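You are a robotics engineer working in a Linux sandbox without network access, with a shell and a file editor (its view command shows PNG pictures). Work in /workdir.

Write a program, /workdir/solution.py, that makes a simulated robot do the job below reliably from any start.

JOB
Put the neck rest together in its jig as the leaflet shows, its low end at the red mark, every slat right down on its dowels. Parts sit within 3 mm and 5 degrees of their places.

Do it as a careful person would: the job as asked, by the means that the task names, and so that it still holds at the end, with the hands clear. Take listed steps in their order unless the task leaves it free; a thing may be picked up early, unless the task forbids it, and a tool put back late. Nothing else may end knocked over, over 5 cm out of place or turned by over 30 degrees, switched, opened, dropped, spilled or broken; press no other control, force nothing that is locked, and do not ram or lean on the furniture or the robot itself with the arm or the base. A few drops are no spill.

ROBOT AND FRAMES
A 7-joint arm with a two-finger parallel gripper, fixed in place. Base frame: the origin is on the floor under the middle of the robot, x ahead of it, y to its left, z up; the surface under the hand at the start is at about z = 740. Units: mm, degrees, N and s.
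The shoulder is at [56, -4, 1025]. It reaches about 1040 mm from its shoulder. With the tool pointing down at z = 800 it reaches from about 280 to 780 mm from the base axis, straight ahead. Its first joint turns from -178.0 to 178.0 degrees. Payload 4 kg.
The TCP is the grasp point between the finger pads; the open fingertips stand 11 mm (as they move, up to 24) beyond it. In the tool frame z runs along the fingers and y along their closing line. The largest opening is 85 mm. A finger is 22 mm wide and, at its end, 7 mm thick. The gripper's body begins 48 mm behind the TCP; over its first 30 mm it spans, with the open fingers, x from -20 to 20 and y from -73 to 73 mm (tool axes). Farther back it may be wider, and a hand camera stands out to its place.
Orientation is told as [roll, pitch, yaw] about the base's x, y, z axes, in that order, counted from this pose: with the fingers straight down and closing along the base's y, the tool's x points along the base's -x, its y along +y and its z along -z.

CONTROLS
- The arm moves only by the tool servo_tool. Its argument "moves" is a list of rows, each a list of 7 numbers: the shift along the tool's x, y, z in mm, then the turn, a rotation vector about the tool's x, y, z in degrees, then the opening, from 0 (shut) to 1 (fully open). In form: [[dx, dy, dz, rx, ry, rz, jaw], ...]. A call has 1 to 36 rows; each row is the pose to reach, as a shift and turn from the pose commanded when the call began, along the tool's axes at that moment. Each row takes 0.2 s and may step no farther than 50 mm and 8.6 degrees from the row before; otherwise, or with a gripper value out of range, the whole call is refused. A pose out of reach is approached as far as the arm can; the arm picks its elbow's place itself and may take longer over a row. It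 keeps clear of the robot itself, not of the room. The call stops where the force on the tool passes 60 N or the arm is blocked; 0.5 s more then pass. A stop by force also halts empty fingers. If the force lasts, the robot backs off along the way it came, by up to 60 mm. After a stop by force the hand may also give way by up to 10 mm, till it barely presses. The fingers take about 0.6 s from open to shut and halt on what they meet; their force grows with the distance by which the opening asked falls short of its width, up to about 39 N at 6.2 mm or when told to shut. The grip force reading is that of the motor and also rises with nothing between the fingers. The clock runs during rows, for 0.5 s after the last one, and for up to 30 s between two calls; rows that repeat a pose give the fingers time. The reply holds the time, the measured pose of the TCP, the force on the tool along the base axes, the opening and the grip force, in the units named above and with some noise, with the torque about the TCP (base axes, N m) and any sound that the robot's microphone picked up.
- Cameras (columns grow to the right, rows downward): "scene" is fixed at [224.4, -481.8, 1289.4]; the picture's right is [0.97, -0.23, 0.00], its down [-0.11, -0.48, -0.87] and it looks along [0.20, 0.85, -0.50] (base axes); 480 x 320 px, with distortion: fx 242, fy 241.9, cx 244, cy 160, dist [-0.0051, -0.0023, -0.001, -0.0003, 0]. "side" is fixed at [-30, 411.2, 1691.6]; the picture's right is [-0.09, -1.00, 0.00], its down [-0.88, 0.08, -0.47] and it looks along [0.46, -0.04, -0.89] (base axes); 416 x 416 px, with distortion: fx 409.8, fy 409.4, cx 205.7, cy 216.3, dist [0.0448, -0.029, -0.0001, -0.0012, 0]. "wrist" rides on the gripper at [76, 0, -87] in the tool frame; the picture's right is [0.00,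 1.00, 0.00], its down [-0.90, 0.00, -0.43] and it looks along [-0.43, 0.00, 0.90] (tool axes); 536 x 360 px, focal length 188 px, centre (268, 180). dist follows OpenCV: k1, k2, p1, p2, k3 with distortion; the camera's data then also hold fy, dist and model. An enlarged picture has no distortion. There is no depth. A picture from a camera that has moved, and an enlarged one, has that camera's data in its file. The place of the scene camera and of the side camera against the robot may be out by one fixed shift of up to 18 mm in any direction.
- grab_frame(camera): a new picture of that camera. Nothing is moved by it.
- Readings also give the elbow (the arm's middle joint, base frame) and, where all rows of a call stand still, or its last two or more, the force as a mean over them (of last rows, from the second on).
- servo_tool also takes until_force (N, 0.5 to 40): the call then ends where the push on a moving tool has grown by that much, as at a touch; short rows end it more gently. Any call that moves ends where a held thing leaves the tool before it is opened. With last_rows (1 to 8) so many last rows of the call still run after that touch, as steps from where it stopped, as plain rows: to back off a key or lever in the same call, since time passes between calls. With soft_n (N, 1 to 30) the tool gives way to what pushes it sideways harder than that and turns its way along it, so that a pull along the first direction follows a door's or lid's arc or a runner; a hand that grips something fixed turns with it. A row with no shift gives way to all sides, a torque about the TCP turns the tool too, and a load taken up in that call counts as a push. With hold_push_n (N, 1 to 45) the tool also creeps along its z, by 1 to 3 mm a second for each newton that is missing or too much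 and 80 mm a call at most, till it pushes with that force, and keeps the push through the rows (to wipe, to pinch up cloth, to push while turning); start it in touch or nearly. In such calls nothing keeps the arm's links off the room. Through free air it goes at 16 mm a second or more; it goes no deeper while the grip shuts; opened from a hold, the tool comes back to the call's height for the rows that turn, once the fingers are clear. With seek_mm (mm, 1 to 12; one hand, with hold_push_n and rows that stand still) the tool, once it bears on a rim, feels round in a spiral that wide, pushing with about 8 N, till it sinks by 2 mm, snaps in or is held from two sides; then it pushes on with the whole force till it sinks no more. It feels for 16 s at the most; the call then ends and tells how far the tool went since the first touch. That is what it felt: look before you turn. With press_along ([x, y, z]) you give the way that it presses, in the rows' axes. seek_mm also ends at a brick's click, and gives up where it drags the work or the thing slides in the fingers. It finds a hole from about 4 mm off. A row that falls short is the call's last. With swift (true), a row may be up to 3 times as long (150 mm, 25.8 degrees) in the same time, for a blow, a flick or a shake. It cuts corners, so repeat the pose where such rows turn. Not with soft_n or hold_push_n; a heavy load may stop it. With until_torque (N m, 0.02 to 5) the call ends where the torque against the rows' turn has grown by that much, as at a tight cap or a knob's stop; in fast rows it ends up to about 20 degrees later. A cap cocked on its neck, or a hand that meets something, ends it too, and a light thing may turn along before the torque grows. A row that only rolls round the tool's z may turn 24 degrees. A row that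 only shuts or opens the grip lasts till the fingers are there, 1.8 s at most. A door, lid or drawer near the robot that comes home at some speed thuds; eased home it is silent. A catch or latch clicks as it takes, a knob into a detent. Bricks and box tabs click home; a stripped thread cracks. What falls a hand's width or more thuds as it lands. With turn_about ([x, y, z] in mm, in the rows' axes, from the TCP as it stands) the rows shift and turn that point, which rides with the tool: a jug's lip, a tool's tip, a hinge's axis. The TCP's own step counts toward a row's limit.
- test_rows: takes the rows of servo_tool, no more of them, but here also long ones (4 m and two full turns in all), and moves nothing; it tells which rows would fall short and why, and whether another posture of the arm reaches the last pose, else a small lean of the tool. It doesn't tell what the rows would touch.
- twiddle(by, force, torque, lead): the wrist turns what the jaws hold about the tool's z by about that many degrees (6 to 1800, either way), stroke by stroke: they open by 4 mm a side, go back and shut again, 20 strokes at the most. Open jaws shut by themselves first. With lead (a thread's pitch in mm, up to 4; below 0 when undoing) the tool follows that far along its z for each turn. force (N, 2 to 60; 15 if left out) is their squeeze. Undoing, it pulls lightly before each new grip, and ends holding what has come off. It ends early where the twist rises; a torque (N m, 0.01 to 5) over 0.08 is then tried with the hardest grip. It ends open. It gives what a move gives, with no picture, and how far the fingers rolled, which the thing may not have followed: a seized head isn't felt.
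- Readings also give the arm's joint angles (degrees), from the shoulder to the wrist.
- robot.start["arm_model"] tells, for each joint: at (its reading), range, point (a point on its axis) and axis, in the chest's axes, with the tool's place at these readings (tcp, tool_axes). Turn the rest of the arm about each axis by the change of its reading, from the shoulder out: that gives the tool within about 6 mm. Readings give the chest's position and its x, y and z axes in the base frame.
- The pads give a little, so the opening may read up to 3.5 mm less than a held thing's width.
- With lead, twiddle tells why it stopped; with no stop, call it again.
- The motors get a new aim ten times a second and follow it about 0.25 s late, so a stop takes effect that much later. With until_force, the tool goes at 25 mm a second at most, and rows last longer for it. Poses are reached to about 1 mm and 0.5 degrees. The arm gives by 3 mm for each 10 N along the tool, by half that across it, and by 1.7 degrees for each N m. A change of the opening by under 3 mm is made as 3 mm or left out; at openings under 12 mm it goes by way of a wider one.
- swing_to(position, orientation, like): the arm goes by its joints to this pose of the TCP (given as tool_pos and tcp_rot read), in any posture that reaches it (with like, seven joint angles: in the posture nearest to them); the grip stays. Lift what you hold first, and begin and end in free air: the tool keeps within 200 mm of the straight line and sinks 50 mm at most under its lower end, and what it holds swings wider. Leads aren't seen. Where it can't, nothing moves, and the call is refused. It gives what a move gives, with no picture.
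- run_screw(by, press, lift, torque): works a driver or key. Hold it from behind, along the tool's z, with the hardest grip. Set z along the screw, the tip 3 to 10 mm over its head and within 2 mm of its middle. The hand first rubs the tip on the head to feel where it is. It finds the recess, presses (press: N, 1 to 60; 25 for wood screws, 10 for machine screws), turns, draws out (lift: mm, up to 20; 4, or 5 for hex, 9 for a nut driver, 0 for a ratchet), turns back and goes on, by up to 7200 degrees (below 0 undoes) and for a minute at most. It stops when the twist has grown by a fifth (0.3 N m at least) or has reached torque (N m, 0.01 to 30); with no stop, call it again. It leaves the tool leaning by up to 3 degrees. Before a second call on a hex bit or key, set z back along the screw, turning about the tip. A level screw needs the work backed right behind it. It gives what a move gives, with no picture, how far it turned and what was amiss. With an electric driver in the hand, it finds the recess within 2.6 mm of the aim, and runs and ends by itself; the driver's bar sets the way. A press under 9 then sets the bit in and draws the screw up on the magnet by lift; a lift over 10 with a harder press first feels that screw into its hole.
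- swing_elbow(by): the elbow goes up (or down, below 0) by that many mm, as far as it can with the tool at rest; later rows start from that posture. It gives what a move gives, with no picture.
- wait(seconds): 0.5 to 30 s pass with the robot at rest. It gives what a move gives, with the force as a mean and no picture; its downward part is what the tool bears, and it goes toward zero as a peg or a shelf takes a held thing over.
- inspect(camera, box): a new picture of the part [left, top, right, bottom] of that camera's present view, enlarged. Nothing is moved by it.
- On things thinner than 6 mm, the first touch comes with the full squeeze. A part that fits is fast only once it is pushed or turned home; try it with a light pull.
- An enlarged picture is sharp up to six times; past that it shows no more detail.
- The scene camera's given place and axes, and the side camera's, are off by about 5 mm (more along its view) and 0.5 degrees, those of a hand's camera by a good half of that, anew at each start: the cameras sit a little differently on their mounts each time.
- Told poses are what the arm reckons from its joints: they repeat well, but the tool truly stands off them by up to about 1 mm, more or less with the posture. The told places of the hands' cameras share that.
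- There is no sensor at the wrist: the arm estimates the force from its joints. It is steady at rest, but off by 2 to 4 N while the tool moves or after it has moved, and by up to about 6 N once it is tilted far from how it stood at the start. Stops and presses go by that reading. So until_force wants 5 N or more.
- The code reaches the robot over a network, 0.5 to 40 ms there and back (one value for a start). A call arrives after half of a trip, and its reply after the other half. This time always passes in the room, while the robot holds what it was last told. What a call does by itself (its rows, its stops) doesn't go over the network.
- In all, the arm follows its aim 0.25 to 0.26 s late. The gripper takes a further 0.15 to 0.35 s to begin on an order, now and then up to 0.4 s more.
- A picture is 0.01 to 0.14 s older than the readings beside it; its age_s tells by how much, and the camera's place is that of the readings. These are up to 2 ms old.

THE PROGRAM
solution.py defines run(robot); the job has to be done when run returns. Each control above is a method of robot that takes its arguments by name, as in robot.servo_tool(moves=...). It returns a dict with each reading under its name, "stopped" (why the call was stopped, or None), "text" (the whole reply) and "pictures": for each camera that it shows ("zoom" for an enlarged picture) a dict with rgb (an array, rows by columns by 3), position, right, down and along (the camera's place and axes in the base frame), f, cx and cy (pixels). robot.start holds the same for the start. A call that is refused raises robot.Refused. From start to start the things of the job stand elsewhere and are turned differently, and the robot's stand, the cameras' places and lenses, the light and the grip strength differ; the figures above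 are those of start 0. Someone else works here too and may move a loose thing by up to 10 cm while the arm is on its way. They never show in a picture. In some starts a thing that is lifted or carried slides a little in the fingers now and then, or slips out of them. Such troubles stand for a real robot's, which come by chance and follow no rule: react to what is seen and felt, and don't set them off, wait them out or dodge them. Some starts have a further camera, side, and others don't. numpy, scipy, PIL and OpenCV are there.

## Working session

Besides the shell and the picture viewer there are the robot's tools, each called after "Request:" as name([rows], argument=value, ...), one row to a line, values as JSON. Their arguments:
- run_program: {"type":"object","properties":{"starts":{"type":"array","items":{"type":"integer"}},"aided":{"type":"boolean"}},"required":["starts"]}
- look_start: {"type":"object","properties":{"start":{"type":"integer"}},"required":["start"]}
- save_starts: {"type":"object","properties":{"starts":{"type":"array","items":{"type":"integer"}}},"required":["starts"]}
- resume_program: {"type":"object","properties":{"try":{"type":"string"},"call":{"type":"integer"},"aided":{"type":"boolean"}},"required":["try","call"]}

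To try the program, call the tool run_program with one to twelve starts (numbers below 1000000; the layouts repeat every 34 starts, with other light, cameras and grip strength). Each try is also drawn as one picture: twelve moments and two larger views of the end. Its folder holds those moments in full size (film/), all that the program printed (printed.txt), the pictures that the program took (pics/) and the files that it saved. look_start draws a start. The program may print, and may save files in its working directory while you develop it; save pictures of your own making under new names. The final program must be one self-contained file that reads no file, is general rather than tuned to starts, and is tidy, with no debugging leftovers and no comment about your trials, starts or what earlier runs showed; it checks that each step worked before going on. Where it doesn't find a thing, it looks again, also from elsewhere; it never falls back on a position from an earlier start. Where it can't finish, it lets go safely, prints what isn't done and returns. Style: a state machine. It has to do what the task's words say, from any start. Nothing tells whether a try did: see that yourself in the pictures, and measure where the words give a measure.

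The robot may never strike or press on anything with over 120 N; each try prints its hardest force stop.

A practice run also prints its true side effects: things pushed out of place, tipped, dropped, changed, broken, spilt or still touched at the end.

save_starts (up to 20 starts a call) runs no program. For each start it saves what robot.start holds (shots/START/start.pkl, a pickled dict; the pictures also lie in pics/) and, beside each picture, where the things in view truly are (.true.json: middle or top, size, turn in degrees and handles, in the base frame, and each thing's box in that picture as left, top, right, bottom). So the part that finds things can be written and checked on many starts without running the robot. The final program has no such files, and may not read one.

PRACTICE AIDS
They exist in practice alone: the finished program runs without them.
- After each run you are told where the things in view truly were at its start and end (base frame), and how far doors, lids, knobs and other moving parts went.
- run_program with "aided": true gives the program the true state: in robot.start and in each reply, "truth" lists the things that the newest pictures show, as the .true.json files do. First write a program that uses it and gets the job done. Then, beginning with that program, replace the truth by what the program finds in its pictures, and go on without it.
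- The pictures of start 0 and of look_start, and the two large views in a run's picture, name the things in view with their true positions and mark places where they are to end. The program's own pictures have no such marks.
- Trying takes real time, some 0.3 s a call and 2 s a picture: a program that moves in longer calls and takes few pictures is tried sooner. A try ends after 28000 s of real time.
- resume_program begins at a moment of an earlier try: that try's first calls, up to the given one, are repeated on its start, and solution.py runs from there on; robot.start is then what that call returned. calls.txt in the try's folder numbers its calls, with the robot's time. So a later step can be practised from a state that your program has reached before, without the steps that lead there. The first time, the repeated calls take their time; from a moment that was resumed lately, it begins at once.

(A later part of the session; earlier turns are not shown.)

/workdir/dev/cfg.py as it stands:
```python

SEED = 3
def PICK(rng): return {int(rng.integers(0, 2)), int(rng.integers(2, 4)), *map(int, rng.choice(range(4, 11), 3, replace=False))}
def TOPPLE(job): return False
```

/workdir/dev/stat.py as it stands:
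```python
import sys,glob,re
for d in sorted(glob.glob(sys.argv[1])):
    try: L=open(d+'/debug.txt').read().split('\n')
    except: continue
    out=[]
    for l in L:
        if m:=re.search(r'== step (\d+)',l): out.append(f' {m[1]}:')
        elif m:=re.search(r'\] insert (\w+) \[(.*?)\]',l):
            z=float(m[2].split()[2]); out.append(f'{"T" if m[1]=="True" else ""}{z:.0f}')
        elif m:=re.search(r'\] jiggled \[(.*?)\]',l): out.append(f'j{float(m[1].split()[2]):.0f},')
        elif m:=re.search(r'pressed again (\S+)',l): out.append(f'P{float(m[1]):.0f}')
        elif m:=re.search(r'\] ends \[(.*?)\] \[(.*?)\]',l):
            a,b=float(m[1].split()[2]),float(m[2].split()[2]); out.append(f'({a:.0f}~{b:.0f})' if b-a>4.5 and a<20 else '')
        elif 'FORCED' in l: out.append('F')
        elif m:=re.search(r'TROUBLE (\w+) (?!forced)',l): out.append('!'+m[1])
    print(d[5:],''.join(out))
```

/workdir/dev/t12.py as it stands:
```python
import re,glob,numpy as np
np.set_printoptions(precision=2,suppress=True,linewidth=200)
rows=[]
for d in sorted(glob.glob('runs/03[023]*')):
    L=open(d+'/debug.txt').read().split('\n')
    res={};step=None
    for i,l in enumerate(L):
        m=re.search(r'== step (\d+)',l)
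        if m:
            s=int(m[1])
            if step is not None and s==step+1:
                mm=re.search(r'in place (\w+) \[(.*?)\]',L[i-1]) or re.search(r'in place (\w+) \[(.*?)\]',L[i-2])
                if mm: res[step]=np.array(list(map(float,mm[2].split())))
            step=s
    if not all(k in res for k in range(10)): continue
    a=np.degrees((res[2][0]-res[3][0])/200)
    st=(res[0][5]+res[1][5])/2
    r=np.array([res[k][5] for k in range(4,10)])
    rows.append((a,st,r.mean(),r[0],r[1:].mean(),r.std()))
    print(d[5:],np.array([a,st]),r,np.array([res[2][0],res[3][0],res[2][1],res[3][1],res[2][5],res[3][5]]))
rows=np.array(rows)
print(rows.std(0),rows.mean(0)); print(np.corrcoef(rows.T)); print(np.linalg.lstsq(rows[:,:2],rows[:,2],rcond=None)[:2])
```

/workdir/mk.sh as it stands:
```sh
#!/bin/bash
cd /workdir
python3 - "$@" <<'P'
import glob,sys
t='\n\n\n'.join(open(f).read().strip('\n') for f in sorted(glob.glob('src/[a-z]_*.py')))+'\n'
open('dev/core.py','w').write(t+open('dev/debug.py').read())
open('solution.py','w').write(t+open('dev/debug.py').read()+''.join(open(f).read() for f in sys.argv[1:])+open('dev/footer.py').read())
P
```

Request:
run_program(starts=[112,113,114,115,116,117,118,119,120,121,122,123], aided=true)

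```text
start 112: the program ran to its end; ended at 487 s after 261 calls; force stops 0; side effects: none; picture: runs/034_start112/film.png
truly, at the start (base frame, mm): notched stretcher middle [419.0, 29.0, 754.0], turned -3.0 degrees; notched stretcher middle [487.0, 78.0, 754.0], turned -3.0 degrees; dowelled cheek middle [470.0, 244.0, 793.0], turned -87.0 degrees; dowelled cheek middle [471.0, 338.0, 793.0], turned -98.0 degrees; pale drilled slat middle [502.0, -326.0, 747.0], turned -167.0 degrees; dark drilled slat middle [510.0, -544.0, 747.0], turned -6.0 degrees; pale drilled slat middle [534.0, -410.0, 747.0], turned 0.0 degrees; pale drilled slat middle [498.0, -457.0, 747.0], turned -1.0 degrees; pale drilled slat middle [474.0, 126.0, 747.0], turned 1.0 degrees; dark drilled slat middle [443.0, 189.0, 747.0], turned -177.0 degrees; pale drilled slat middle [433.0, -618.0, 747.0], turned 2.0 degrees
truly, at the end (base frame, mm): notched stretcher middle [545.0, -150.0, 766.0], turned -90.0 degrees; notched stretcher middle [405.0, -150.0, 766.0], turned -90.0 degrees; dowelled cheek middle [475.0, -50.0, 805.0], turned -90.0 degrees; dowelled cheek middle [475.0, -250.0, 805.0], turned -90.0 degrees; pale drilled slat middle [358.0, -150.0, 793.0], turned 90.0 degrees; dark drilled slat middle [397.0, -149.0, 798.0], turned 90.0 degrees; pale drilled slat middle [472.0, -150.0, 820.0], turned 90.0 degrees; pale drilled slat middle [509.0, -150.0, 835.0], turned 90.0 degrees; pale drilled slat middle [590.0, -150.0, 851.0], turned -90.0 degrees; dark drilled slat middle [549.0, -150.0, 847.0], turned 90.0 degrees; pale drilled slat middle [435.0, -150.0, 807.0], turned 90.0 degrees; leaflet middle [796.0, -123.0, 873.0], turned -100.0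 degrees

start 113: the program ran to its end; ended at 535 s after 282 calls; force stops 0; side effects: none; picture: runs/034_start113/film.png
truly, at the start (base frame, mm): notched stretcher middle [428.0, 464.0, 754.0], turned 40.0 degrees; notched stretcher middle [407.0, 517.0, 754.0], turned -138.0 degrees; dowelled cheek middle [267.0, 612.0, 793.0], turned -42.0 degrees; dowelled cheek middle [213.0, 681.0, 793.0], turned -30.0 degrees; pale drilled slat middle [731.0, 263.0, 747.0], turned -127.0 degrees; dark drilled slat middle [789.0, 64.0, 747.0], turned 47.0 degrees; pale drilled slat middle [740.0, 159.0, 747.0], turned 45.0 degrees; pale drilled slat middle [762.0, 115.0, 747.0], turned 45.0 degrees; pale drilled slat middle [398.0, 582.0, 747.0], turned 45.0 degrees; dark drilled slat middle [318.0, 581.0, 747.0], turned 48.0 degrees; pale drilled slat middle [910.0, 99.0, 747.0], turned 41.0 degrees
truly, at the end (base frame, mm): notched stretcher middle [499.0, 286.0, 766.0], turned -45.0 degrees; notched stretcher middle [598.0, 385.0, 766.0], turned 135.0 degrees; dowelled cheek middle [478.0, 407.0, 805.0], turned -45.0 degrees; dowelled cheek middle [620.0, 265.0, 805.0], turned -45.0 degrees; pale drilled slat middle [466.0, 254.0, 793.0], turned 135.0 degrees; dark drilled slat middle [602.0, 388.0, 847.0], turned -45.0 degrees; pale drilled slat middle [547.0, 334.0, 820.0], turned -45.0 degrees; pale drilled slat middle [574.0, 360.0, 835.0], turned -45.0 degrees; pale drilled slat middle [521.0, 308.0, 807.0], turned -45.0 degrees; dark drilled slat middle [494.0, 281.0, 798.0], turned -45.0 degrees; pale drilled slat middle [631.0, 417.0, 851.0], turned -45.0 degrees
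In state 'approach': the part is no longer where it was seen

start 114: the program ran to its end; ended at 497 s after 272 calls; force stops 0; side effects: none; picture: runs/034_start114/film.png
truly, at the start (base frame, mm): notched stretcher middle [344.0, 459.0, 754.0], turned 38.0 degrees; notched stretcher middle [290.0, 486.0, 754.0], turned 45.0 degrees; dowelled cheek middle [220.0, 635.0, 793.0], turned -43.0 degrees; dowelled cheek middle [132.0, 676.0, 793.0], turned -61.0 degrees; pale drilled slat middle [549.0, 145.0, 747.0], turned 46.0 degrees; dark drilled slat middle [729.0, 66.0, 747.0], turned 46.0 degrees; pale drilled slat middle [614.0, 121.0, 747.0], turned 45.0 degrees; pale drilled slat middle [676.0, 98.0, 747.0], turned 46.0 degrees; pale drilled slat middle [218.0, 487.0, 747.0], turned 44.0 degrees; dark drilled slat middle [179.0, 530.0, 747.0], turned 45.0 degrees; pale drilled slat middle [747.0, -50.0, 747.0], turned 37.0 degrees
truly, at the end (base frame, mm): notched stretcher middle [491.0, 351.0, 766.0], turned -45.0 degrees; notched stretcher middle [392.0, 251.0, 766.0], turned -45.0 degrees; dowelled cheek middle [512.0, 230.0, 805.0], turned -45.0 degrees; dowelled cheek middle [371.0, 372.0, 805.0], turned -45.0 degrees; pale drilled slat middle [359.0, 219.0, 793.0], turned -45.0 degrees; dark drilled slat middle [387.0, 246.0, 798.0], turned -45.0 degrees; pale drilled slat middle [414.0, 274.0, 807.0], turned -45.0 degrees; pale drilled slat middle [440.0, 300.0, 820.0], turned -45.0 degrees; pale drilled slat middle [523.0, 383.0, 851.0], turned -45.0 degrees; dark drilled slat middle [494.0, 354.0, 847.0], turned -45.0 degrees; pale drilled slat middle [466.0, 326.0, 835.0], turned -45.0 degrees

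start 115: the program ran to its end; ended at 585 s after 298 calls; force stops 0; side effects: none; picture: runs/034_start115/film.png
truly, at the start (base frame, mm): notched stretcher middle [255.0, 507.0, 754.0], turned 53.0 degrees; notched stretcher middle [241.0, 565.0, 754.0], turned 45.0 degrees; dowelled cheek middle [110.0, 669.0, 793.0], turned -44.0 degrees; dowelled cheek middle [97.0, 793.0, 793.0], turned -67.0 degrees; pale drilled slat middle [539.0, 259.0, 747.0], turned 46.0 degrees; dark drilled slat middle [694.0, 174.0, 747.0], turned 45.0 degrees; pale drilled slat middle [606.0, 259.0, 747.0], turned 45.0 degrees; pale drilled slat middle [654.0, 228.0, 747.0], turned 47.0 degrees; pale drilled slat middle [188.0, 587.0, 747.0], turned 42.0 degrees; dark drilled slat middle [124.0, 620.0, 747.0], turned 45.0 degrees; pale drilled slat middle [746.0, 89.0, 747.0], turned -132.0 degrees
truly, at the end (base frame, mm): notched stretcher middle [456.0, 456.0, 766.0], turned 135.0 degrees; notched stretcher middle [357.0, 357.0, 766.0], turned 135.0 degrees; dowelled cheek middle [477.0, 335.0, 805.0], turned -45.0 degrees; dowelled cheek middle [336.0, 477.0, 805.0], turned -45.0 degrees; pale drilled slat middle [324.0, 323.0, 793.0], turned 135.0 degrees; dark drilled slat middle [351.0, 351.0, 798.0], turned 135.0 degrees; pale drilled slat middle [379.0, 378.0, 807.0], turned 135.0 degrees; pale drilled slat middle [405.0, 404.0, 820.0], turned 135.0 degrees; pale drilled slat middle [431.0, 430.0, 835.0], turned 135.0 degrees; dark drilled slat middle [459.0, 458.0, 847.0], turned 135.0 degrees; pale drilled slat middle [488.0, 488.0, 851.0], turned -45.0 degrees

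start 116: the program ran to its end; ended at 538 s after 275 calls; force stops 0; side effects: none; picture: runs/034_start116/film.png
truly, at the start (base frame, mm): notched stretcher middle [420.0, 70.0, 754.0], turned 3.0 degrees; notched stretcher middle [470.0, 129.0, 754.0], turned 0.0 degrees; dowelled cheek middle [477.0, 300.0, 793.0], turned -90.0 degrees; dowelled cheek middle [567.0, 340.0, 793.0], turned -92.0 degrees; pale drilled slat middle [540.0, -296.0, 747.0], turned 0.0 degrees; dark drilled slat middle [484.0, -473.0, 747.0], turned 3.0 degrees; pale drilled slat middle [477.0, -347.0, 747.0], turned -2.0 degrees; pale drilled slat middle [502.0, -412.0, 747.0], turned 176.0 degrees; pale drilled slat middle [523.0, 171.0, 747.0], turned -179.0 degrees; dark drilled slat middle [537.0, 255.0, 747.0], turned -2.0 degrees; pale drilled slat middle [503.0, -554.0, 747.0], turned 11.0 degrees; leaflet middle [826.0, -106.0, 873.0], turned -91.0 degrees
truly, at the end (base frame, mm): notched stretcher middle [545.0, -100.0, 766.0], turned -90.0 degrees; notched stretcher middle [405.0, -100.0, 766.0], turned -90.0 degrees; dowelled cheek middle [475.0, -200.0, 805.0], turned -90.0 degrees; dowelled cheek middle [475.0, 0.0, 805.0], turned -90.0 degrees; pale drilled slat middle [359.0, -100.0, 793.0], turned -90.0 degrees; dark drilled slat middle [397.0, -100.0, 798.0], turned -90.0 degrees; pale drilled slat middle [435.0, -100.0, 807.0], turned 90.0 degrees; pale drilled slat middle [472.0, -100.0, 820.0], turned -90.0 degrees; pale drilled slat middle [590.0, -99.0, 851.0], turned 90.0 degrees; dark drilled slat middle [549.0, -100.0, 847.0], turned -90.0 degrees; pale drilled slat middle [509.0, -100.0, 835.0], turned 90.0 degrees

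start 117: the program ran to its end; ended at 507 s after 271 calls; force stops 0; side effects: none; picture: runs/034_start117/film.png
truly, at the start (base frame, mm): notched stretcher middle [426.0, 69.0, 754.0], turned 5.0 degrees; notched stretcher middle [471.0, 113.0, 754.0], turned 0.0 degrees; dowelled cheek middle [512.0, 292.0, 793.0], turned -86.0 degrees; dowelled cheek middle [444.0, 375.0, 793.0], turned -76.0 degrees; pale drilled slat middle [466.0, -289.0, 747.0], turned 2.0 degrees; dark drilled slat middle [510.0, -482.0, 747.0], turned -4.0 degrees; pale drilled slat middle [458.0, -349.0, 747.0], turned -2.0 degrees; pale drilled slat middle [501.0, -413.0, 747.0], turned 2.0 degrees; pale drilled slat middle [470.0, 183.0, 747.0], turned 0.0 degrees; dark drilled slat middle [435.0, 230.0, 747.0], turned 0.0 degrees; pale drilled slat middle [535.0, -555.0, 747.0], turned -1.0 degrees
truly, at the end (base frame, mm): notched stretcher middle [545.0, -100.0, 766.0], turned -90.0 degrees; notched stretcher middle [405.0, -100.0, 766.0], turned -90.0 degrees; dowelled cheek middle [475.0, -201.0, 805.0], turned -90.0 degrees; dowelled cheek middle [475.0, -1.0, 805.0], turned -90.0 degrees; pale drilled slat middle [359.0, -100.0, 793.0], turned -90.0 degrees; dark drilled slat middle [398.0, -100.0, 798.0], turned -90.0 degrees; pale drilled slat middle [436.0, -101.0, 807.0], turned 90.0 degrees; pale drilled slat middle [473.0, -100.0, 820.0], turned 90.0 degrees; pale drilled slat middle [591.0, -101.0, 851.0], turned -90.0 degrees; dark drilled slat middle [550.0, -101.0, 847.0], turned -90.0 degrees; pale drilled slat middle [510.0, -101.0, 835.0], turned 90.0 degrees

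start 118: the program ran to its end; ended at 544 s after 280 calls; force stops 0; side effects: none; picture: runs/034_start118/film.png
truly, at the start (base frame, mm): notched stretcher middle [244.0, 515.0, 754.0], turned -142.0 degrees; notched stretcher middle [15.0, 773.0, 754.0], turned 28.0 degrees; dowelled cheek middle [115.0, 670.0, 793.0], turned -42.0 degrees; dowelled cheek middle [35.0, 681.0, 793.0], turned -46.0 degrees; pale drilled slat middle [472.0, 215.0, 747.0], turned 36.0 degrees; dark drilled slat middle [649.0, 112.0, 747.0], turned 43.0 degrees; pale drilled slat middle [560.0, 201.0, 747.0], turned 44.0 degrees; pale drilled slat middle [568.0, 125.0, 747.0], turned 47.0 degrees; pale drilled slat middle [161.0, 512.0, 747.0], turned 46.0 degrees; dark drilled slat middle [209.0, 655.0, 747.0], turned 49.0 degrees; pale drilled slat middle [646.0, 29.0, 747.0], turned 44.0 degrees
truly, at the end (base frame, mm): notched stretcher middle [420.0, 420.0, 766.0], turned -45.0 degrees; notched stretcher middle [322.0, 321.0, 766.0], turned 135.0 degrees; dowelled cheek middle [442.0, 300.0, 805.0], turned -45.0 degrees; dowelled cheek middle [300.0, 441.0, 805.0], turned -45.0 degrees; pale drilled slat middle [289.0, 288.0, 793.0], turned 135.0 degrees; dark drilled slat middle [423.0, 423.0, 847.0], turned 135.0 degrees; pale drilled slat middle [453.0, 452.0, 851.0], turned 135.0 degrees; pale drilled slat middle [395.0, 395.0, 835.0], turned 135.0 degrees; pale drilled slat middle [343.0, 343.0, 807.0], turned 135.0 degrees; dark drilled slat middle [316.0, 316.0, 798.0], turned 135.0 degrees; pale drilled slat middle [369.0, 369.0, 820.0], turned 135.0 degrees; leaflet middle [628.0, 522.0, 873.0], turned -47.0 degrees

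start 119: the program ran to its end; ended at 484 s after 261 calls; force stops 0; side effects: none; picture: runs/034_start119/film.png
truly, at the start (base frame, mm): notched stretcher middle [390.0, 572.0, 754.0], turned -135.0 degrees; notched stretcher middle [391.0, 644.0, 754.0], turned -141.0 degrees; dowelled cheek middle [195.0, 682.0, 793.0], turned -45.0 degrees; dowelled cheek middle [194.0, 796.0, 793.0], turned -62.0 degrees; pale drilled slat middle [582.0, 241.0, 747.0], turned -129.0 degrees; dark drilled slat middle [713.0, 118.0, 747.0], turned 44.0 degrees; pale drilled slat middle [665.0, 241.0, 747.0], turned 45.0 degrees; pale drilled slat middle [699.0, 201.0, 747.0], turned 48.0 degrees; pale drilled slat middle [263.0, 596.0, 747.0], turned 46.0 degrees; dark drilled slat middle [247.0, 661.0, 747.0], turned 49.0 degrees; pale drilled slat middle [854.0, 156.0, 747.0], turned 47.0 degrees
truly, at the end (base frame, mm): notched stretcher middle [527.0, 456.0, 766.0], turned 135.0 degrees; notched stretcher middle [428.0, 358.0, 766.0], turned 135.0 degrees; dowelled cheek middle [548.0, 336.0, 805.0], turned -45.0 degrees; dowelled cheek middle [406.0, 478.0, 805.0], turned -45.0 degrees; pale drilled slat middle [394.0, 325.0, 793.0], turned 135.0 degrees; dark drilled slat middle [530.0, 460.0, 847.0], turned -45.0 degrees; pale drilled slat middle [449.0, 379.0, 807.0], turned -45.0 degrees; pale drilled slat middle [502.0, 431.0, 835.0], turned -45.0 degrees; pale drilled slat middle [476.0, 405.0, 820.0], turned -45.0 degrees; dark drilled slat middle [422.0, 352.0, 798.0], turned -45.0 degrees; pale drilled slat middle [559.0, 489.0, 851.0], turned -45.0 degrees

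start 120: the program ran to its end; ended at 500 s after 264 calls; force stops 0; side effects: none; picture: runs/034_start120/film.png
truly, at the start (base frame, mm): notched stretcher middle [437.0, 27.0, 754.0], turned 9.0 degrees; notched stretcher middle [449.0, 92.0, 754.0], turned 0.0 degrees; dowelled cheek middle [520.0, 255.0, 793.0], turned -89.0 degrees; dowelled cheek middle [505.0, 309.0, 793.0], turned -89.0 degrees; pale drilled slat middle [490.0, -328.0, 747.0], turned 7.0 degrees; dark drilled slat middle [466.0, -527.0, 747.0], turned 4.0 degrees; pale drilled slat middle [474.0, -402.0, 747.0], turned -1.0 degrees; pale drilled slat middle [488.0, -462.0, 747.0], turned -3.0 degrees; pale drilled slat middle [441.0, 139.0, 747.0], turned -2.0 degrees; dark drilled slat middle [463.0, 207.0, 747.0], turned -1.0 degrees; pale drilled slat middle [492.0, -582.0, 747.0], turned 0.0 degrees; leaflet middle [782.0, -52.0, 873.0], turned -108.0 degrees
truly, at the end (base frame, mm): notched stretcher middle [545.0, -151.0, 766.0], turned -90.0 degrees; notched stretcher middle [405.0, -151.0, 766.0], turned -90.0 degrees; dowelled cheek middle [476.0, -251.0, 805.0], turned -90.0 degrees; dowelled cheek middle [476.0, -51.0, 805.0], turned -90.0 degrees; pale drilled slat middle [359.0, -151.0, 793.0], turned -90.0 degrees; dark drilled slat middle [398.0, -151.0, 798.0], turned 90.0 degrees; pale drilled slat middle [436.0, -150.0, 807.0], turned 90.0 degrees; pale drilled slat middle [473.0, -150.0, 820.0], turned 90.0 degrees; pale drilled slat middle [591.0, -151.0, 851.0], turned -90.0 degrees; dark drilled slat middle [550.0, -150.0, 847.0], turned -90.0 degrees; pale drilled slat middle [510.0, -151.0, 835.0], turned 90.0 degrees

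start 121: the program ran to its end; ended at 860 s after 385 calls; force stops 0; side effects: none; picture: runs/034_start121/film.png
truly, at the start (base frame, mm): notched stretcher middle [332.0, 440.0, 754.0], turned 48.0 degrees; notched stretcher middle [263.0, 447.0, 754.0], turned 47.0 degrees; dowelled cheek middle [141.0, 561.0, 793.0], turned -45.0 degrees; dowelled cheek middle [79.0, 610.0, 793.0], turned -56.0 degrees; pale drilled slat middle [567.0, 163.0, 747.0], turned 40.0 degrees; dark drilled slat middle [692.0, 9.0, 747.0], turned 56.0 degrees; pale drilled slat middle [611.0, 119.0, 747.0], turned 44.0 degrees; pale drilled slat middle [650.0, 71.0, 747.0], turned 46.0 degrees; pale drilled slat middle [240.0, 499.0, 747.0], turned 41.0 degrees; dark drilled slat middle [215.0, 577.0, 747.0], turned 45.0 degrees; pale drilled slat middle [823.0, -12.0, 747.0], turned 55.0 degrees; leaflet middle [640.0, 551.0, 873.0], turned -46.0 degrees
truly, at the end (base frame, mm): notched stretcher middle [491.0, 350.0, 766.0], turned -45.0 degrees; notched stretcher middle [392.0, 251.0, 766.0], turned -45.0 degrees; dowelled cheek middle [513.0, 230.0, 805.0], turned -45.0 degrees; dowelled cheek middle [371.0, 371.0, 805.0], turned -45.0 degrees; pale drilled slat middle [359.0, 219.0, 793.0], turned -45.0 degrees; dark drilled slat middle [495.0, 353.0, 847.0], turned -45.0 degrees; pale drilled slat middle [414.0, 273.0, 807.0], turned -45.0 degrees; pale drilled slat middle [441.0, 299.0, 820.0], turned -45.0 degrees; pale drilled slat middle [467.0, 325.0, 835.0], turned -45.0 degrees; dark drilled slat middle [387.0, 246.0, 798.0], turned -45.0 degrees; pale drilled slat middle [524.0, 383.0, 851.0], turned -45.0 degrees; leaflet middle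 [640.0, 551.0, 873.0], turned -46.0 degrees
In state 'insert': the part slipped out of the fingers
In state 'insert': the part slipped out of the fingers

start 122: the program ran to its end; ended at 717 s after 345 calls; force stops 0; side effects: none; picture: runs/034_start122/film.png
truly, at the start (base frame, mm): notched stretcher middle [239.0, 487.0, 754.0], turned 42.0 degrees; notched stretcher middle [199.0, 521.0, 754.0], turned 47.0 degrees; dowelled cheek middle [86.0, 642.0, 793.0], turned -45.0 degrees; dowelled cheek middle [9.0, 662.0, 793.0], turned -47.0 degrees; pale drilled slat middle [517.0, 243.0, 747.0], turned 50.0 degrees; dark drilled slat middle [654.0, 112.0, 747.0], turned 54.0 degrees; pale drilled slat middle [573.0, 208.0, 747.0], turned 47.0 degrees; pale drilled slat middle [585.0, 150.0, 747.0], turned 45.0 degrees; pale drilled slat middle [150.0, 557.0, 747.0], turned 48.0 degrees; dark drilled slat middle [122.0, 610.0, 747.0], turned 46.0 degrees; pale drilled slat middle [719.0, 66.0, 747.0], turned 42.0 degrees; leaflet middle [568.0, 578.0, 873.0], turned -50.0 degrees
truly, at the end (base frame, mm): notched stretcher middle [421.0, 421.0, 766.0], turned 135.0 degrees; notched stretcher middle [322.0, 322.0, 766.0], turned -45.0 degrees; dowelled cheek middle [443.0, 301.0, 805.0], turned -45.0 degrees; dowelled cheek middle [301.0, 442.0, 805.0], turned -45.0 degrees; pale drilled slat middle [290.0, 289.0, 793.0], turned 135.0 degrees; dark drilled slat middle [424.0, 424.0, 847.0], turned 135.0 degrees; pale drilled slat middle [454.0, 454.0, 851.0], turned 135.0 degrees; pale drilled slat middle [396.0, 396.0, 835.0], turned 135.0 degrees; pale drilled slat middle [344.0, 344.0, 807.0], turned -45.0 degrees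; dark drilled slat middle [317.0, 317.0, 798.0], turned 135.0 degrees; pale drilled slat middle [370.0, 370.0, 820.0], turned 135.0 degrees; leaflet middle [568.0, 578.0, 873.0], turned -50.0 degrees
In state 'insert': the part slipped out of the fingers
In state 'insert': the part slipped out of the fingers

start 123: the program ran to its end; ended at 1081 s after 451 calls; force stops 0; side effects: none; picture: runs/034_start123/film.png
truly, at the start (base frame, mm): notched stretcher middle [372.0, 480.0, 754.0], turned 39.0 degrees; notched stretcher middle [326.0, 527.0, 754.0], turned 49.0 degrees; dowelled cheek middle [231.0, 652.0, 793.0], turned -48.0 degrees; dowelled cheek middle [219.0, 767.0, 793.0], turned -30.0 degrees; pale drilled slat middle [639.0, 216.0, 747.0], turned 45.0 degrees; dark drilled slat middle [815.0, 109.0, 747.0], turned 46.0 degrees; pale drilled slat middle [691.0, 195.0, 747.0], turned 42.0 degrees; pale drilled slat middle [720.0, 142.0, 747.0], turned 46.0 degrees; pale drilled slat middle [273.0, 544.0, 747.0], turned 46.0 degrees; dark drilled slat middle [265.0, 615.0, 747.0], turned 44.0 degrees; pale drilled slat middle [812.0, 23.0, 747.0], turned 48.0 degrees
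truly, at the end (base frame, mm): notched stretcher middle [563.0, 421.0, 766.0], turned -45.0 degrees; notched stretcher middle [463.0, 322.0, 766.0], turned -45.0 degrees; dowelled cheek middle [584.0, 301.0, 805.0], turned -45.0 degrees; dowelled cheek middle [442.0, 442.0, 805.0], turned -45.0 degrees; pale drilled slat middle [430.0, 290.0, 793.0], turned -45.0 degrees; dark drilled slat middle [566.0, 423.0, 847.0], turned -45.0 degrees; pale drilled slat middle [485.0, 344.0, 807.0], turned -45.0 degrees; pale drilled slat middle [538.0, 396.0, 835.0], turned -45.0 degrees; pale drilled slat middle [511.0, 370.0, 820.0], turned -45.0 degrees; dark drilled slat middle [458.0, 317.0, 798.0], turned -45.0 degrees; pale drilled slat middle [595.0, 453.0, 851.0], turned -45.0 degrees
In state 'insert': the part slipped out of the fingers
In state 'approach': the part is no longer where it was seen
In state 'take': the part slipped out of the fingers
In state 'take': the part slipped out of the fingers
In state 'insert': the part slipped out of the fingers
In state 'insert': the part slipped out of the fingers
```

```bash
cd /workdir; python3 dev/stat.py 'runs/034*' | cut -c1-200; for s in 121 122 123; do echo $s; grep -E "TROUBLE|astray|put down|restored" runs/034_start$s/debug.txt | cut -c1-100; done; sed -i 's/03\[023\]/034/' dev/t12.py; python3 dev/t12.py | tail -8 | head -1
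```

```text
034_start112  0:-0 1:0 2:-0 3:-0 4:7 5:8 6:7 7:8 8:8 9:7 10:7
034_start113  0:!approach 0:-0 1:T8j-1, 2:-0 3:-0 4:7 5:7 6:7 7:8 8:8 9:7 10:7
034_start114  0:-0 1:T3(-2~8)j-1, 2:-1 3:-0 4:7 5:7 6:7 7:7 8:7 9:8 10:8
034_start115  0:-0 1:-0 2:-0 3: 3:-0 4:7 5:8 6:8 7:8 8:7 9:10(6~13)j-0, 10:8
034_start116  0:T3j-1, 1:-0 2:-0 3:-0 4:7 5:8 6:8 7:T15j6, 8:T15j3, 9:8 10:7
034_start117  0:0 1:0 2:-0 3:-0 4:8 5:8 6:8 7:8 8:7 9:7 10:8
034_start118  0:T4(1~7)j-0, 1:-1 2:-0 3:-0 4:7 5:7 6:8 7:8 8:8 9:8(3~13)j0, 10:9(5~13)j-1,
034_start119  0:0 1:-0 2:0 3:-0 4:8 5:8 6:8 7:8 8:8 9:8 10:7
034_start120  0:-0 1:T8j-1, 2:0 3:-0 4:7 5:8 6:8 7:8 8:7 9:8 10:7
034_start121  0:-0 1:!insert 1: 1: 1:!insert 1: 1:0 2:T13j0, 3:T12j-1, 4:T14j8,(1~14)7(4~10) 5:8 6:8 7:8 8:7 9:8 10:8
034_start122  0:-0 1:!insert 1: 1:-0 2:T12j-1, 3:-0 4:T14j0, 5:8 6:!insert 6:7 7:8 8:8 9:8 10:8
034_start123  0:T8j0, 1:-0 2:T11j-1, 3:!insert 3: 3:!approach 3:!take 3: 3: 3:T12j-1, 4:8 5:8 6:8 7:7 8:!take 8:!insert 8:8 9:7 10:!insert 10:8
121
[60] TROUBLE insert the part slipped out of the fingers time: 127.1 | tool_pos: [391.9, 253.4, 815.2
[67] astray stretcher [358.47 220.24 747.7 ] 133.47 -90.0 0.43 [0.44 0.44 0.44 0.44 0.44 0.44]
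[78] put down at [-162.88  120.     -4.  ] -90.0 -90.0
[93] astray stretcher [241.69 271.39 747.7 ] 135.14 90.0 0.41 [0.39 0.39 0.38 0.38 0.38 0.37]
[101] put down at [-66. -15.   0.] -180.0 -0.0
[115] astray stretcher [407.94 246.78 751.47] 46.25 0.37 0.45 [0.45 0.45 0.45 0.45 0.45 0.45]
[124] TROUBLE insert the part slipped out of the fingers time: 331.1 | tool_pos: [406.5, 244.8, 834.
[131] astray stretcher [406.12 247.57 758.9 ] 53.72 -89.85 0.53 [0.53 0.53 0.53 0.53 0.53 0.53]
[140] put down at [  0. 180. -12.] 0.0 0.0
[154] astray stretcher [315.13 427.97 739.7 ] -134.28 0.0 0.38 [0.38 0.38 0.38 0.38 0.38 0.38]
122
[62] TROUBLE insert the part slipped out of the fingers time: 129.5 | tool_pos: [326.6, 316.0, 816.4
[71] astray stretcher [321.29 316.6  769.95] -44.49 -92.32 0.49 [0.49 0.49 0.49 0.49 0.49 0.49]
[83] put down at [-15. 225. -12.] 0.0 0.0
[98] astray stretcher [202.86 520.14 739.7 ] -134.96 -0.0 0.3 [0.3 0.3 0.3 0.3 0.3 0.3]
[219] TROUBLE insert the part slipped out of the fingers time: 476.5 | tool_pos: [186.7, 504.9, 846.
[227] astray pale [174.29 528.8  739.7 ] 62.78 -0.0 0.44 [0.45 0.45 0.45 0.45 0.45 0.44]
123
[113] TROUBLE insert the part slipped out of the fingers time: 230.1 | tool_pos: [228.2, 681.4, 863.
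[120] astray cheek [202.95 693.66 749.3 ] 57.37 -90.0 0.26 [0.27 0.27 0.24 0.22 0.11 0.1 ]
[129] put down at [  3.83 454.86  -2.  ] 30.0 -90.0
[141] astray cheek [196.67 697.64 749.3 ] 74.56 -90.0 0.26 [0.26 0.26 0.26 0.21 0.2  0.19]
[148] TROUBLE approach the part is no longer where it was seen time: 361.2 | tool_pos: [116.2, 712.3
[156] astray cheek [239.41 752.11 749.3 ] 77.02 -90.0 0.25 [0.26 0.21 0.21 0.21 0.19 0.18]
[166] TROUBLE take the part slipped out of the fingers time: 423.1 | tool_pos: [207.6, 769.4, 781.2]
[174] astray cheek [235.59 749.53 749.3 ] 71.89 -90.0 0.26 [0.26 0.26 0.22 0.22 0.2  0.18]
[183] put down at [ 18.83 454.86  -2.  ] 30.0 -90.0
[195] astray cheek [206.72 707.91 749.3 ] 75.25 -90.0 0.26 [0.26 0.23 0.22 0.22 0.16 0.16]
[208] put down at [-27.  -0.  28.] 0.0 -0.0
[223] astray cheek [484.65 357.85 781.19] 61.87 -0.11 0.31 [0.31 0.12 0.12 0.11 0.09 0.09]
[340] TROUBLE take the part slipped out of the fingers time: 837.1 | tool_pos: [714.5, 137.1, 782.9]
[348] astray pale [721.78 140.76 739.3 ] -133.2 0.0 0.45 [0.47 0.47 0.47 0.47 0.46 0.46]
[357] TROUBLE insert the part slipped out of the fingers time: 883.2 | tool_pos: [675.1, 188.3, 841.
[365] astray pale [698.3  172.24 739.3 ] 35.46 -0.0 0.4 [0.4  0.4  0.4  0.4  0.4  0.39]
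[416] TROUBLE insert the part slipped out of the fingers time: 1002.0 | tool_pos: [769.8, 92.1, 807.
[424] astray pale [790.96  67.65 739.3 ] -139.76 -0.0 0.46 [0.48 0.48 0.48 0.48 0.48 0.48]
[0.21 0.09 0.09 0.16 0.09 0.06] [ 0.03 -0.03  0.02 -0.05  0.04  0.1 ]
```

```bash
cd /workdir && sed -i 's/SEED = 3/SEED = 4/' dev/cfg.py && ./mk.sh dev/drop_main.py dev/cfg.py && cp -r src src_bak_034
```

```text
(no output)
```

Request:
run_program(starts=[10,14,3,8,18,25,30,33], aided=true)

```text
start 10: the program ran to its end; ended at 1080 s after 448 calls; force stops 0; side effects: none; picture: runs/035_start10/film.png
truly, at the start (base frame, mm): notched stretcher middle [419.0, 29.0, 754.0], turned -3.0 degrees; notched stretcher middle [487.0, 78.0, 754.0], turned -3.0 degrees; dowelled cheek middle [470.0, 244.0, 793.0], turned -87.0 degrees; dowelled cheek middle [471.0, 338.0, 793.0], turned -98.0 degrees; pale drilled slat middle [502.0, -326.0, 747.0], turned -167.0 degrees; dark drilled slat middle [510.0, -544.0, 747.0], turned -6.0 degrees; pale drilled slat middle [534.0, -410.0, 747.0], turned 0.0 degrees; pale drilled slat middle [498.0, -457.0, 747.0], turned -1.0 degrees; pale drilled slat middle [474.0, 126.0, 747.0], turned 1.0 degrees; dark drilled slat middle [443.0, 189.0, 747.0], turned -177.0 degrees; pale drilled slat middle [433.0, -618.0, 747.0], turned 2.0 degrees
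truly, at the end (base frame, mm): notched stretcher middle [545.0, -151.0, 766.0], turned -90.0 degrees; notched stretcher middle [405.0, -150.0, 766.0], turned -90.0 degrees; dowelled cheek middle [474.0, -50.0, 805.0], turned -90.0 degrees; dowelled cheek middle [474.0, -250.0, 805.0], turned -90.0 degrees; pale drilled slat middle [358.0, -150.0, 793.0], turned -90.0 degrees; dark drilled slat middle [397.0, -150.0, 798.0], turned -90.0 degrees; pale drilled slat middle [472.0, -150.0, 820.0], turned 90.0 degrees; pale drilled slat middle [509.0, -150.0, 835.0], turned 90.0 degrees; pale drilled slat middle [590.0, -151.0, 851.0], turned -90.0 degrees; dark drilled slat middle [549.0, -151.0, 847.0], turned 90.0 degrees; pale drilled slat middle [435.0, -150.0, 807.0], turned 90.0 degrees
In state 'insert': forced drop
In state 'insert': forced drop
In state 'insert': forced drop
In state 'insert': forced drop
In state 'insert': forced drop

start 14: the program ran to its end; ended at 1809 s after 735 calls; force stops 2, the hardest at 71 N; side effects: none; picture: runs/035_start14/film.png
truly, at the start (base frame, mm): notched stretcher middle [420.0, 70.0, 754.0], turned 3.0 degrees; notched stretcher middle [470.0, 129.0, 754.0], turned 0.0 degrees; dowelled cheek middle [477.0, 300.0, 793.0], turned -90.0 degrees; dowelled cheek middle [566.0, 340.0, 793.0], turned -92.0 degrees; pale drilled slat middle [541.0, -296.0, 747.0], turned 0.0 degrees; dark drilled slat middle [484.0, -473.0, 747.0], turned 3.0 degrees; pale drilled slat middle [477.0, -346.0, 747.0], turned -2.0 degrees; pale drilled slat middle [502.0, -412.0, 747.0], turned 176.0 degrees; pale drilled slat middle [523.0, 171.0, 747.0], turned -179.0 degrees; dark drilled slat middle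 [536.0, 255.0, 747.0], turned -1.0 degrees; pale drilled slat middle [503.0, -553.0, 747.0], turned 11.0 degrees; leaflet middle [826.0, -106.0, 873.0], turned -91.0 degrees
truly, at the end (base frame, mm): notched stretcher middle [545.0, -100.0, 766.0], turned -90.0 degrees; notched stretcher middle [405.0, -100.0, 766.0], turned -90.0 degrees; dowelled cheek middle [475.0, -200.0, 805.0], turned -90.0 degrees; dowelled cheek middle [476.0, 0.0, 805.0], turned -90.0 degrees; pale drilled slat middle [359.0, -100.0, 793.0], turned -90.0 degrees; dark drilled slat middle [398.0, -100.0, 798.0], turned -90.0 degrees; pale drilled slat middle [436.0, -100.0, 807.0], turned 90.0 degrees; pale drilled slat middle [510.0, -100.0, 835.0], turned -90.0 degrees; pale drilled slat middle [591.0, -100.0, 851.0], turned 90.0 degrees; dark drilled slat middle [550.0, -100.0, 847.0], turned -90.0 degrees; pale drilled slat middle [473.0, -100.0, 820.0], turned -90.0 degrees
In state 'insert': forced drop
In state 'insert': forced drop
In state 'insert': forced drop
In state 'insert': forced drop
In state 'take': the fingers did not shut on the part
In state 'recover': the part slipped out of the fingers
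In state 'insert': forced drop
In state 'take': a finger came down on something
In state 'approach': the hand ran into something
In state 'take': a finger came down on something
In state 'take': a finger came down on something
In state 'approach': the hand ran into something
In state 'take': the part slipped out of the fingers
In state 'take': a finger came down on something
In state 'insert': the part does not go into its place
In state 'press': the part is not right down in its place

start 3: the program ran to its end; ended at 851 s after 389 calls; force stops 0; side effects: none; picture: runs/035_start3/film.png
truly, at the start (base frame, mm): notched stretcher middle [355.0, 459.0, 754.0], turned 41.0 degrees; notched stretcher middle [289.0, 469.0, 754.0], turned -136.0 degrees; dowelled cheek middle [179.0, 590.0, 793.0], turned -46.0 degrees; dowelled cheek middle [192.0, 734.0, 793.0], turned -51.0 degrees; pale drilled slat middle [615.0, 207.0, 747.0], turned -133.0 degrees; dark drilled slat middle [758.0, 67.0, 747.0], turned -130.0 degrees; pale drilled slat middle [640.0, 157.0, 747.0], turned 45.0 degrees; pale drilled slat middle [748.0, 185.0, 747.0], turned 41.0 degrees; pale drilled slat middle [260.0, 528.0, 747.0], turned 47.0 degrees; dark drilled slat middle [233.0, 574.0, 747.0], turned 45.0 degrees; pale drilled slat middle [835.0, 25.0, 747.0], turned 46.0 degrees
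truly, at the end (base frame, mm): notched stretcher middle [527.0, 385.0, 766.0], turned -45.0 degrees; notched stretcher middle [428.0, 286.0, 766.0], turned 135.0 degrees; dowelled cheek middle [549.0, 265.0, 805.0], turned -45.0 degrees; dowelled cheek middle [407.0, 407.0, 805.0], turned -45.0 degrees; pale drilled slat middle [395.0, 254.0, 793.0], turned 135.0 degrees; dark drilled slat middle [423.0, 281.0, 798.0], turned 135.0 degrees; pale drilled slat middle [450.0, 308.0, 807.0], turned -45.0 degrees; pale drilled slat middle [476.0, 334.0, 820.0], turned -45.0 degrees; pale drilled slat middle [560.0, 418.0, 851.0], turned -45.0 degrees; dark drilled slat middle [530.0, 388.0, 847.0], turned -45.0 degrees; pale drilled slat middle [503.0, 360.0, 835.0], turned -45.0 degrees
In state 'insert': forced drop
In state 'insert': forced drop
In state 'insert': forced drop
In state 'insert': forced drop
In state 'insert': forced drop

start 8: the program ran to its end; ended at 1182 s after 510 calls; force stops 2, the hardest at 66 N; side effects: none; picture: runs/035_start8/film.png
truly, at the start (base frame, mm): notched stretcher middle [473.0, 76.0, 754.0], turned -1.0 degrees; notched stretcher middle [442.0, 115.0, 754.0], turned 0.0 degrees; dowelled cheek middle [464.0, 290.0, 793.0], turned -86.0 degrees; dowelled cheek middle [529.0, 353.0, 793.0], turned -90.0 degrees; pale drilled slat middle [474.0, -274.0, 747.0], turned 174.0 degrees; dark drilled slat middle [489.0, -464.0, 747.0], turned 2.0 degrees; pale drilled slat middle [571.0, -345.0, 747.0], turned 5.0 degrees; pale drilled slat middle [445.0, -407.0, 747.0], turned 1.0 degrees; pale drilled slat middle [442.0, 180.0, 747.0], turned 5.0 degrees; dark drilled slat middle [470.0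, 241.0, 747.0], turned 0.0 degrees; pale drilled slat middle [532.0, -590.0, 747.0], turned 18.0 degrees
truly, at the end (base frame, mm): notched stretcher middle [545.0, -100.0, 766.0], turned -90.0 degrees; notched stretcher middle [405.0, -100.0, 766.0], turned -90.0 degrees; dowelled cheek middle [475.0, -200.0, 805.0], turned -90.0 degrees; dowelled cheek middle [476.0, 0.0, 805.0], turned -90.0 degrees; pale drilled slat middle [359.0, -100.0, 793.0], turned 90.0 degrees; dark drilled slat middle [398.0, -100.0, 798.0], turned -90.0 degrees; pale drilled slat middle [436.0, -100.0, 807.0], turned 90.0 degrees; pale drilled slat middle [473.0, -100.0, 820.0], turned -90.0 degrees; pale drilled slat middle [510.0, -100.0, 835.0], turned 90.0 degrees; dark drilled slat middle [550.0, -100.0, 847.0], turned -90.0 degrees; pale drilled slat middle [591.0, -100.0, 851.0], turned -90.0 degrees
In state 'approach': the part is no longer where it was seen
In state 'insert': forced drop
In state 'insert': forced drop
In state 'insert': forced drop
In state 'insert': forced drop
In state 'take': a finger came down on something
In state 'approach': the hand ran into something
In state 'take': a finger came down on something
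In state 'insert': forced drop

start 18: the program ran to its end; ended at 984 s after 420 calls; force stops 0; side effects: none; picture: runs/035_start18/film.png
truly, at the start (base frame, mm): notched stretcher middle [437.0, 27.0, 754.0], turned 9.0 degrees; notched stretcher middle [449.0, 92.0, 754.0], turned 0.0 degrees; dowelled cheek middle [520.0, 255.0, 793.0], turned -89.0 degrees; dowelled cheek middle [505.0, 310.0, 793.0], turned -89.0 degrees; pale drilled slat middle [490.0, -328.0, 747.0], turned 7.0 degrees; dark drilled slat middle [466.0, -527.0, 747.0], turned 4.0 degrees; pale drilled slat middle [474.0, -402.0, 747.0], turned -1.0 degrees; pale drilled slat middle [488.0, -462.0, 747.0], turned -3.0 degrees; pale drilled slat middle [441.0, 139.0, 747.0], turned -2.0 degrees; dark drilled slat middle [463.0, 207.0, 747.0], turned -1.0 degrees; pale drilled slat middle [492.0, -582.0, 747.0], turned 0.0 degrees; leaflet middle [782.0, -52.0, 873.0], turned -108.0 degrees
truly, at the end (base frame, mm): notched stretcher middle [545.0, -150.0, 766.0], turned -90.0 degrees; notched stretcher middle [405.0, -150.0, 766.0], turned -90.0 degrees; dowelled cheek middle [475.0, -250.0, 805.0], turned -90.0 degrees; dowelled cheek middle [475.0, -50.0, 805.0], turned -90.0 degrees; pale drilled slat middle [358.0, -150.0, 793.0], turned 90.0 degrees; dark drilled slat middle [397.0, -150.0, 798.0], turned 90.0 degrees; pale drilled slat middle [435.0, -150.0, 807.0], turned -90.0 degrees; pale drilled slat middle [473.0, -150.0, 820.0], turned 90.0 degrees; pale drilled slat middle [591.0, -150.0, 851.0], turned -90.0 degrees; dark drilled slat middle [549.0, -150.0, 847.0], turned -90.0 degrees; pale drilled slat middle [510.0, -150.0, 835.0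], turned 90.0 degrees
In state 'insert': forced drop
In state 'insert': forced drop
In state 'insert': forced drop
In state 'insert': forced drop
In state 'insert': forced drop

start 25: the program ran to its end; ended at 3980 s after 1109 calls; force stops 1, the hardest at 62 N; side effects: wj rest slat0 on the floor; wj rest slat5 on the floor; wj stretcher1 is still touched; picture: runs/035_start25/film.png
truly, at the start (base frame, mm): notched stretcher middle [423.0, 133.0, 754.0], turned -5.0 degrees; notched stretcher middle [470.0, 179.0, 754.0], turned 0.0 degrees; dowelled cheek middle [508.0, 348.0, 793.0], turned -92.0 degrees; dowelled cheek middle [482.0, 412.0, 793.0], turned -99.0 degrees; pale drilled slat middle [515.0, -236.0, 747.0], turned -6.0 degrees; dark drilled slat middle [484.0, -427.0, 747.0], turned -1.0 degrees; pale drilled slat middle [473.0, -301.0, 747.0], turned -2.0 degrees; pale drilled slat middle [491.0, -355.0, 747.0], turned 0.0 degrees; pale drilled slat middle [506.0, 222.0, 747.0], turned 2.0 degrees; dark drilled slat middle [503.0, 290.0, 747.0], turned 0.0 degrees; pale drilled slat middle [481.0, -522.0, 747.0], turned 18.0 degrees; leaflet middle [829.0, -92.0, 873.0], turned -97.0 degrees
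truly, at the end (base frame, mm): notched stretcher middle [257.0, -195.0, 752.0], turned -95.0 degrees; notched stretcher middle [118.0, -183.0, 748.0], turned -95.0 degrees; dowelled cheek middle [197.0, -93.0, 797.0], turned -95.0 degrees; dowelled cheek middle [174.0, -291.0, 784.0], turned -95.0 degrees; pale drilled slat middle [81.0, -276.0, 48.0], turned -52.0 degrees; dark drilled slat middle [109.0, -185.0, 781.0], turned -96.0 degrees; pale drilled slat middle [146.0, -189.0, 791.0], turned -97.0 degrees; pale drilled slat middle [182.0, -193.0, 806.0], turned -97.0 degrees; pale drilled slat middle [491.0, -304.0, 747.0], turned -180.0 degrees; dark drilled slat middle [276.0, 167.0, 34.0], turned -112.0 degrees; pale drilled slat middle [246.0, -197.0, 833.0], turned -82.0 degrees
In state 'insert': forced drop
In state 'take': a finger came down on something
In state 'take': a finger came down on something
In state 'take': a finger came down on something
In state 'take': a finger came down on something
In state 'insert': forced drop
In state 'take': a finger came down on something
In state 'insert': forced drop
In state 'insert': forced drop
In state 'insert': forced drop
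In state 'press': the part is not right down in its place
In state 'insert': a move fell short
In state 'press': the part is not right down in its place
In state 'insert': the part does not go into its place
In state 'press': the part is not right down in its place
In state 'press': the part is not right down in its place
In state 'approach': the hand ran into something
In state 'approach': the part is no longer where it was seen
In state 'approach': the part is no longer where it was seen
In state 'approach': the part is no longer where it was seen
In state 'approach': the part is no longer where it was seen
In state 'search': too few viewpoints are in reach
In state 'search': too few viewpoints are in reach
In state 'take': a finger came down on something
Not done: part 1 (stretcher), part 2 (stretcher), part 3 (cheek), part 4 (cheek), part 5 (pale), part 6 (dark), part 7 (pale), part 8 (pale), part 9 (pale), part 10 (dark), part 11 (pale)

start 30: the program ran to its end; ended at 1012 s after 438 calls; force stops 0; side effects: none; picture: runs/035_start30/film.png
truly, at the start (base frame, mm): notched stretcher middle [296.0, 542.0, 754.0], turned 53.0 degrees; notched stretcher middle [31.0, 695.0, 754.0], turned -130.0 degrees; dowelled cheek middle [181.0, 665.0, 793.0], turned -43.0 degrees; dowelled cheek middle [80.0, 636.0, 793.0], turned -47.0 degrees; pale drilled slat middle [582.0, 250.0, 747.0], turned 45.0 degrees; dark drilled slat middle [699.0, 92.0, 747.0], turned -144.0 degrees; pale drilled slat middle [629.0, 189.0, 747.0], turned 46.0 degrees; pale drilled slat middle [621.0, 115.0, 747.0], turned 45.0 degrees; pale drilled slat middle [187.0, 519.0, 747.0], turned 46.0 degrees; dark drilled slat middle [134.0, 553.0, 747.0],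 turned 45.0 degrees; pale drilled slat middle [746.0, 7.0, 747.0], turned 47.0 degrees
truly, at the end (base frame, mm): notched stretcher middle [456.0, 386.0, 766.0], turned -45.0 degrees; notched stretcher middle [357.0, 287.0, 766.0], turned 135.0 degrees; dowelled cheek middle [336.0, 407.0, 805.0], turned -45.0 degrees; dowelled cheek middle [478.0, 266.0, 805.0], turned -45.0 degrees; pale drilled slat middle [325.0, 254.0, 793.0], turned -45.0 degrees; dark drilled slat middle [353.0, 281.0, 798.0], turned 135.0 degrees; pale drilled slat middle [432.0, 361.0, 835.0], turned -45.0 degrees; pale drilled slat middle [489.0, 418.0, 851.0], turned -45.0 degrees; pale drilled slat middle [406.0, 334.0, 820.0], turned -45.0 degrees; dark drilled slat middle [460.0, 389.0, 847.0], turned -45.0 degrees; pale drilled slat middle [379.0, 309.0, 807.0], turned 135.0 degrees
In state 'insert': forced drop
In state 'insert': forced drop
In state 'insert': forced drop
In state 'insert': forced drop
In state 'insert': forced drop

start 33: the program ran to its end; ended at 1020 s after 440 calls; force stops 0; side effects: none; picture: runs/035_start33/film.png
truly, at the start (base frame, mm): notched stretcher middle [447.0, 79.0, 754.0], turned 8.0 degrees; notched stretcher middle [470.0, 129.0, 754.0], turned 0.0 degrees; dowelled cheek middle [465.0, 288.0, 793.0], turned -92.0 degrees; dowelled cheek middle [542.0, 386.0, 793.0], turned -106.0 degrees; pale drilled slat middle [462.0, -281.0, 747.0], turned -3.0 degrees; dark drilled slat middle [500.0, -470.0, 747.0], turned -3.0 degrees; pale drilled slat middle [475.0, -349.0, 747.0], turned 4.0 degrees; pale drilled slat middle [454.0, -405.0, 747.0], turned -1.0 degrees; pale drilled slat middle [601.0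, 178.0, 747.0], turned 3.0 degrees; dark drilled slat middle [470.0, 241.0, 747.0], turned 0.0 degrees; pale drilled slat middle [471.0, -554.0, 747.0], turned 8.0 degrees
truly, at the end (base frame, mm): notched stretcher middle [545.0, -100.0, 766.0], turned 90.0 degrees; notched stretcher middle [405.0, -100.0, 766.0], turned -90.0 degrees; dowelled cheek middle [474.0, -200.0, 805.0], turned -90.0 degrees; dowelled cheek middle [474.0, 0.0, 805.0], turned -90.0 degrees; pale drilled slat middle [358.0, -99.0, 793.0], turned -90.0 degrees; dark drilled slat middle [397.0, -99.0, 798.0], turned -90.0 degrees; pale drilled slat middle [435.0, -99.0, 807.0], turned 90.0 degrees; pale drilled slat middle [472.0, -99.0, 820.0], turned 90.0 degrees; pale drilled slat middle [590.0, -99.0, 851.0], turned -90.0 degrees; dark drilled slat middle [549.0, -99.0, 847.0], turned -90.0 degrees; pale drilled slat middle [509.0, -99.0, 835.0], turned 90.0 degrees
In state 'insert': forced drop
In state 'insert': forced drop
In state 'insert': forced drop
In state 'insert': forced drop
In state 'insert': forced drop
```

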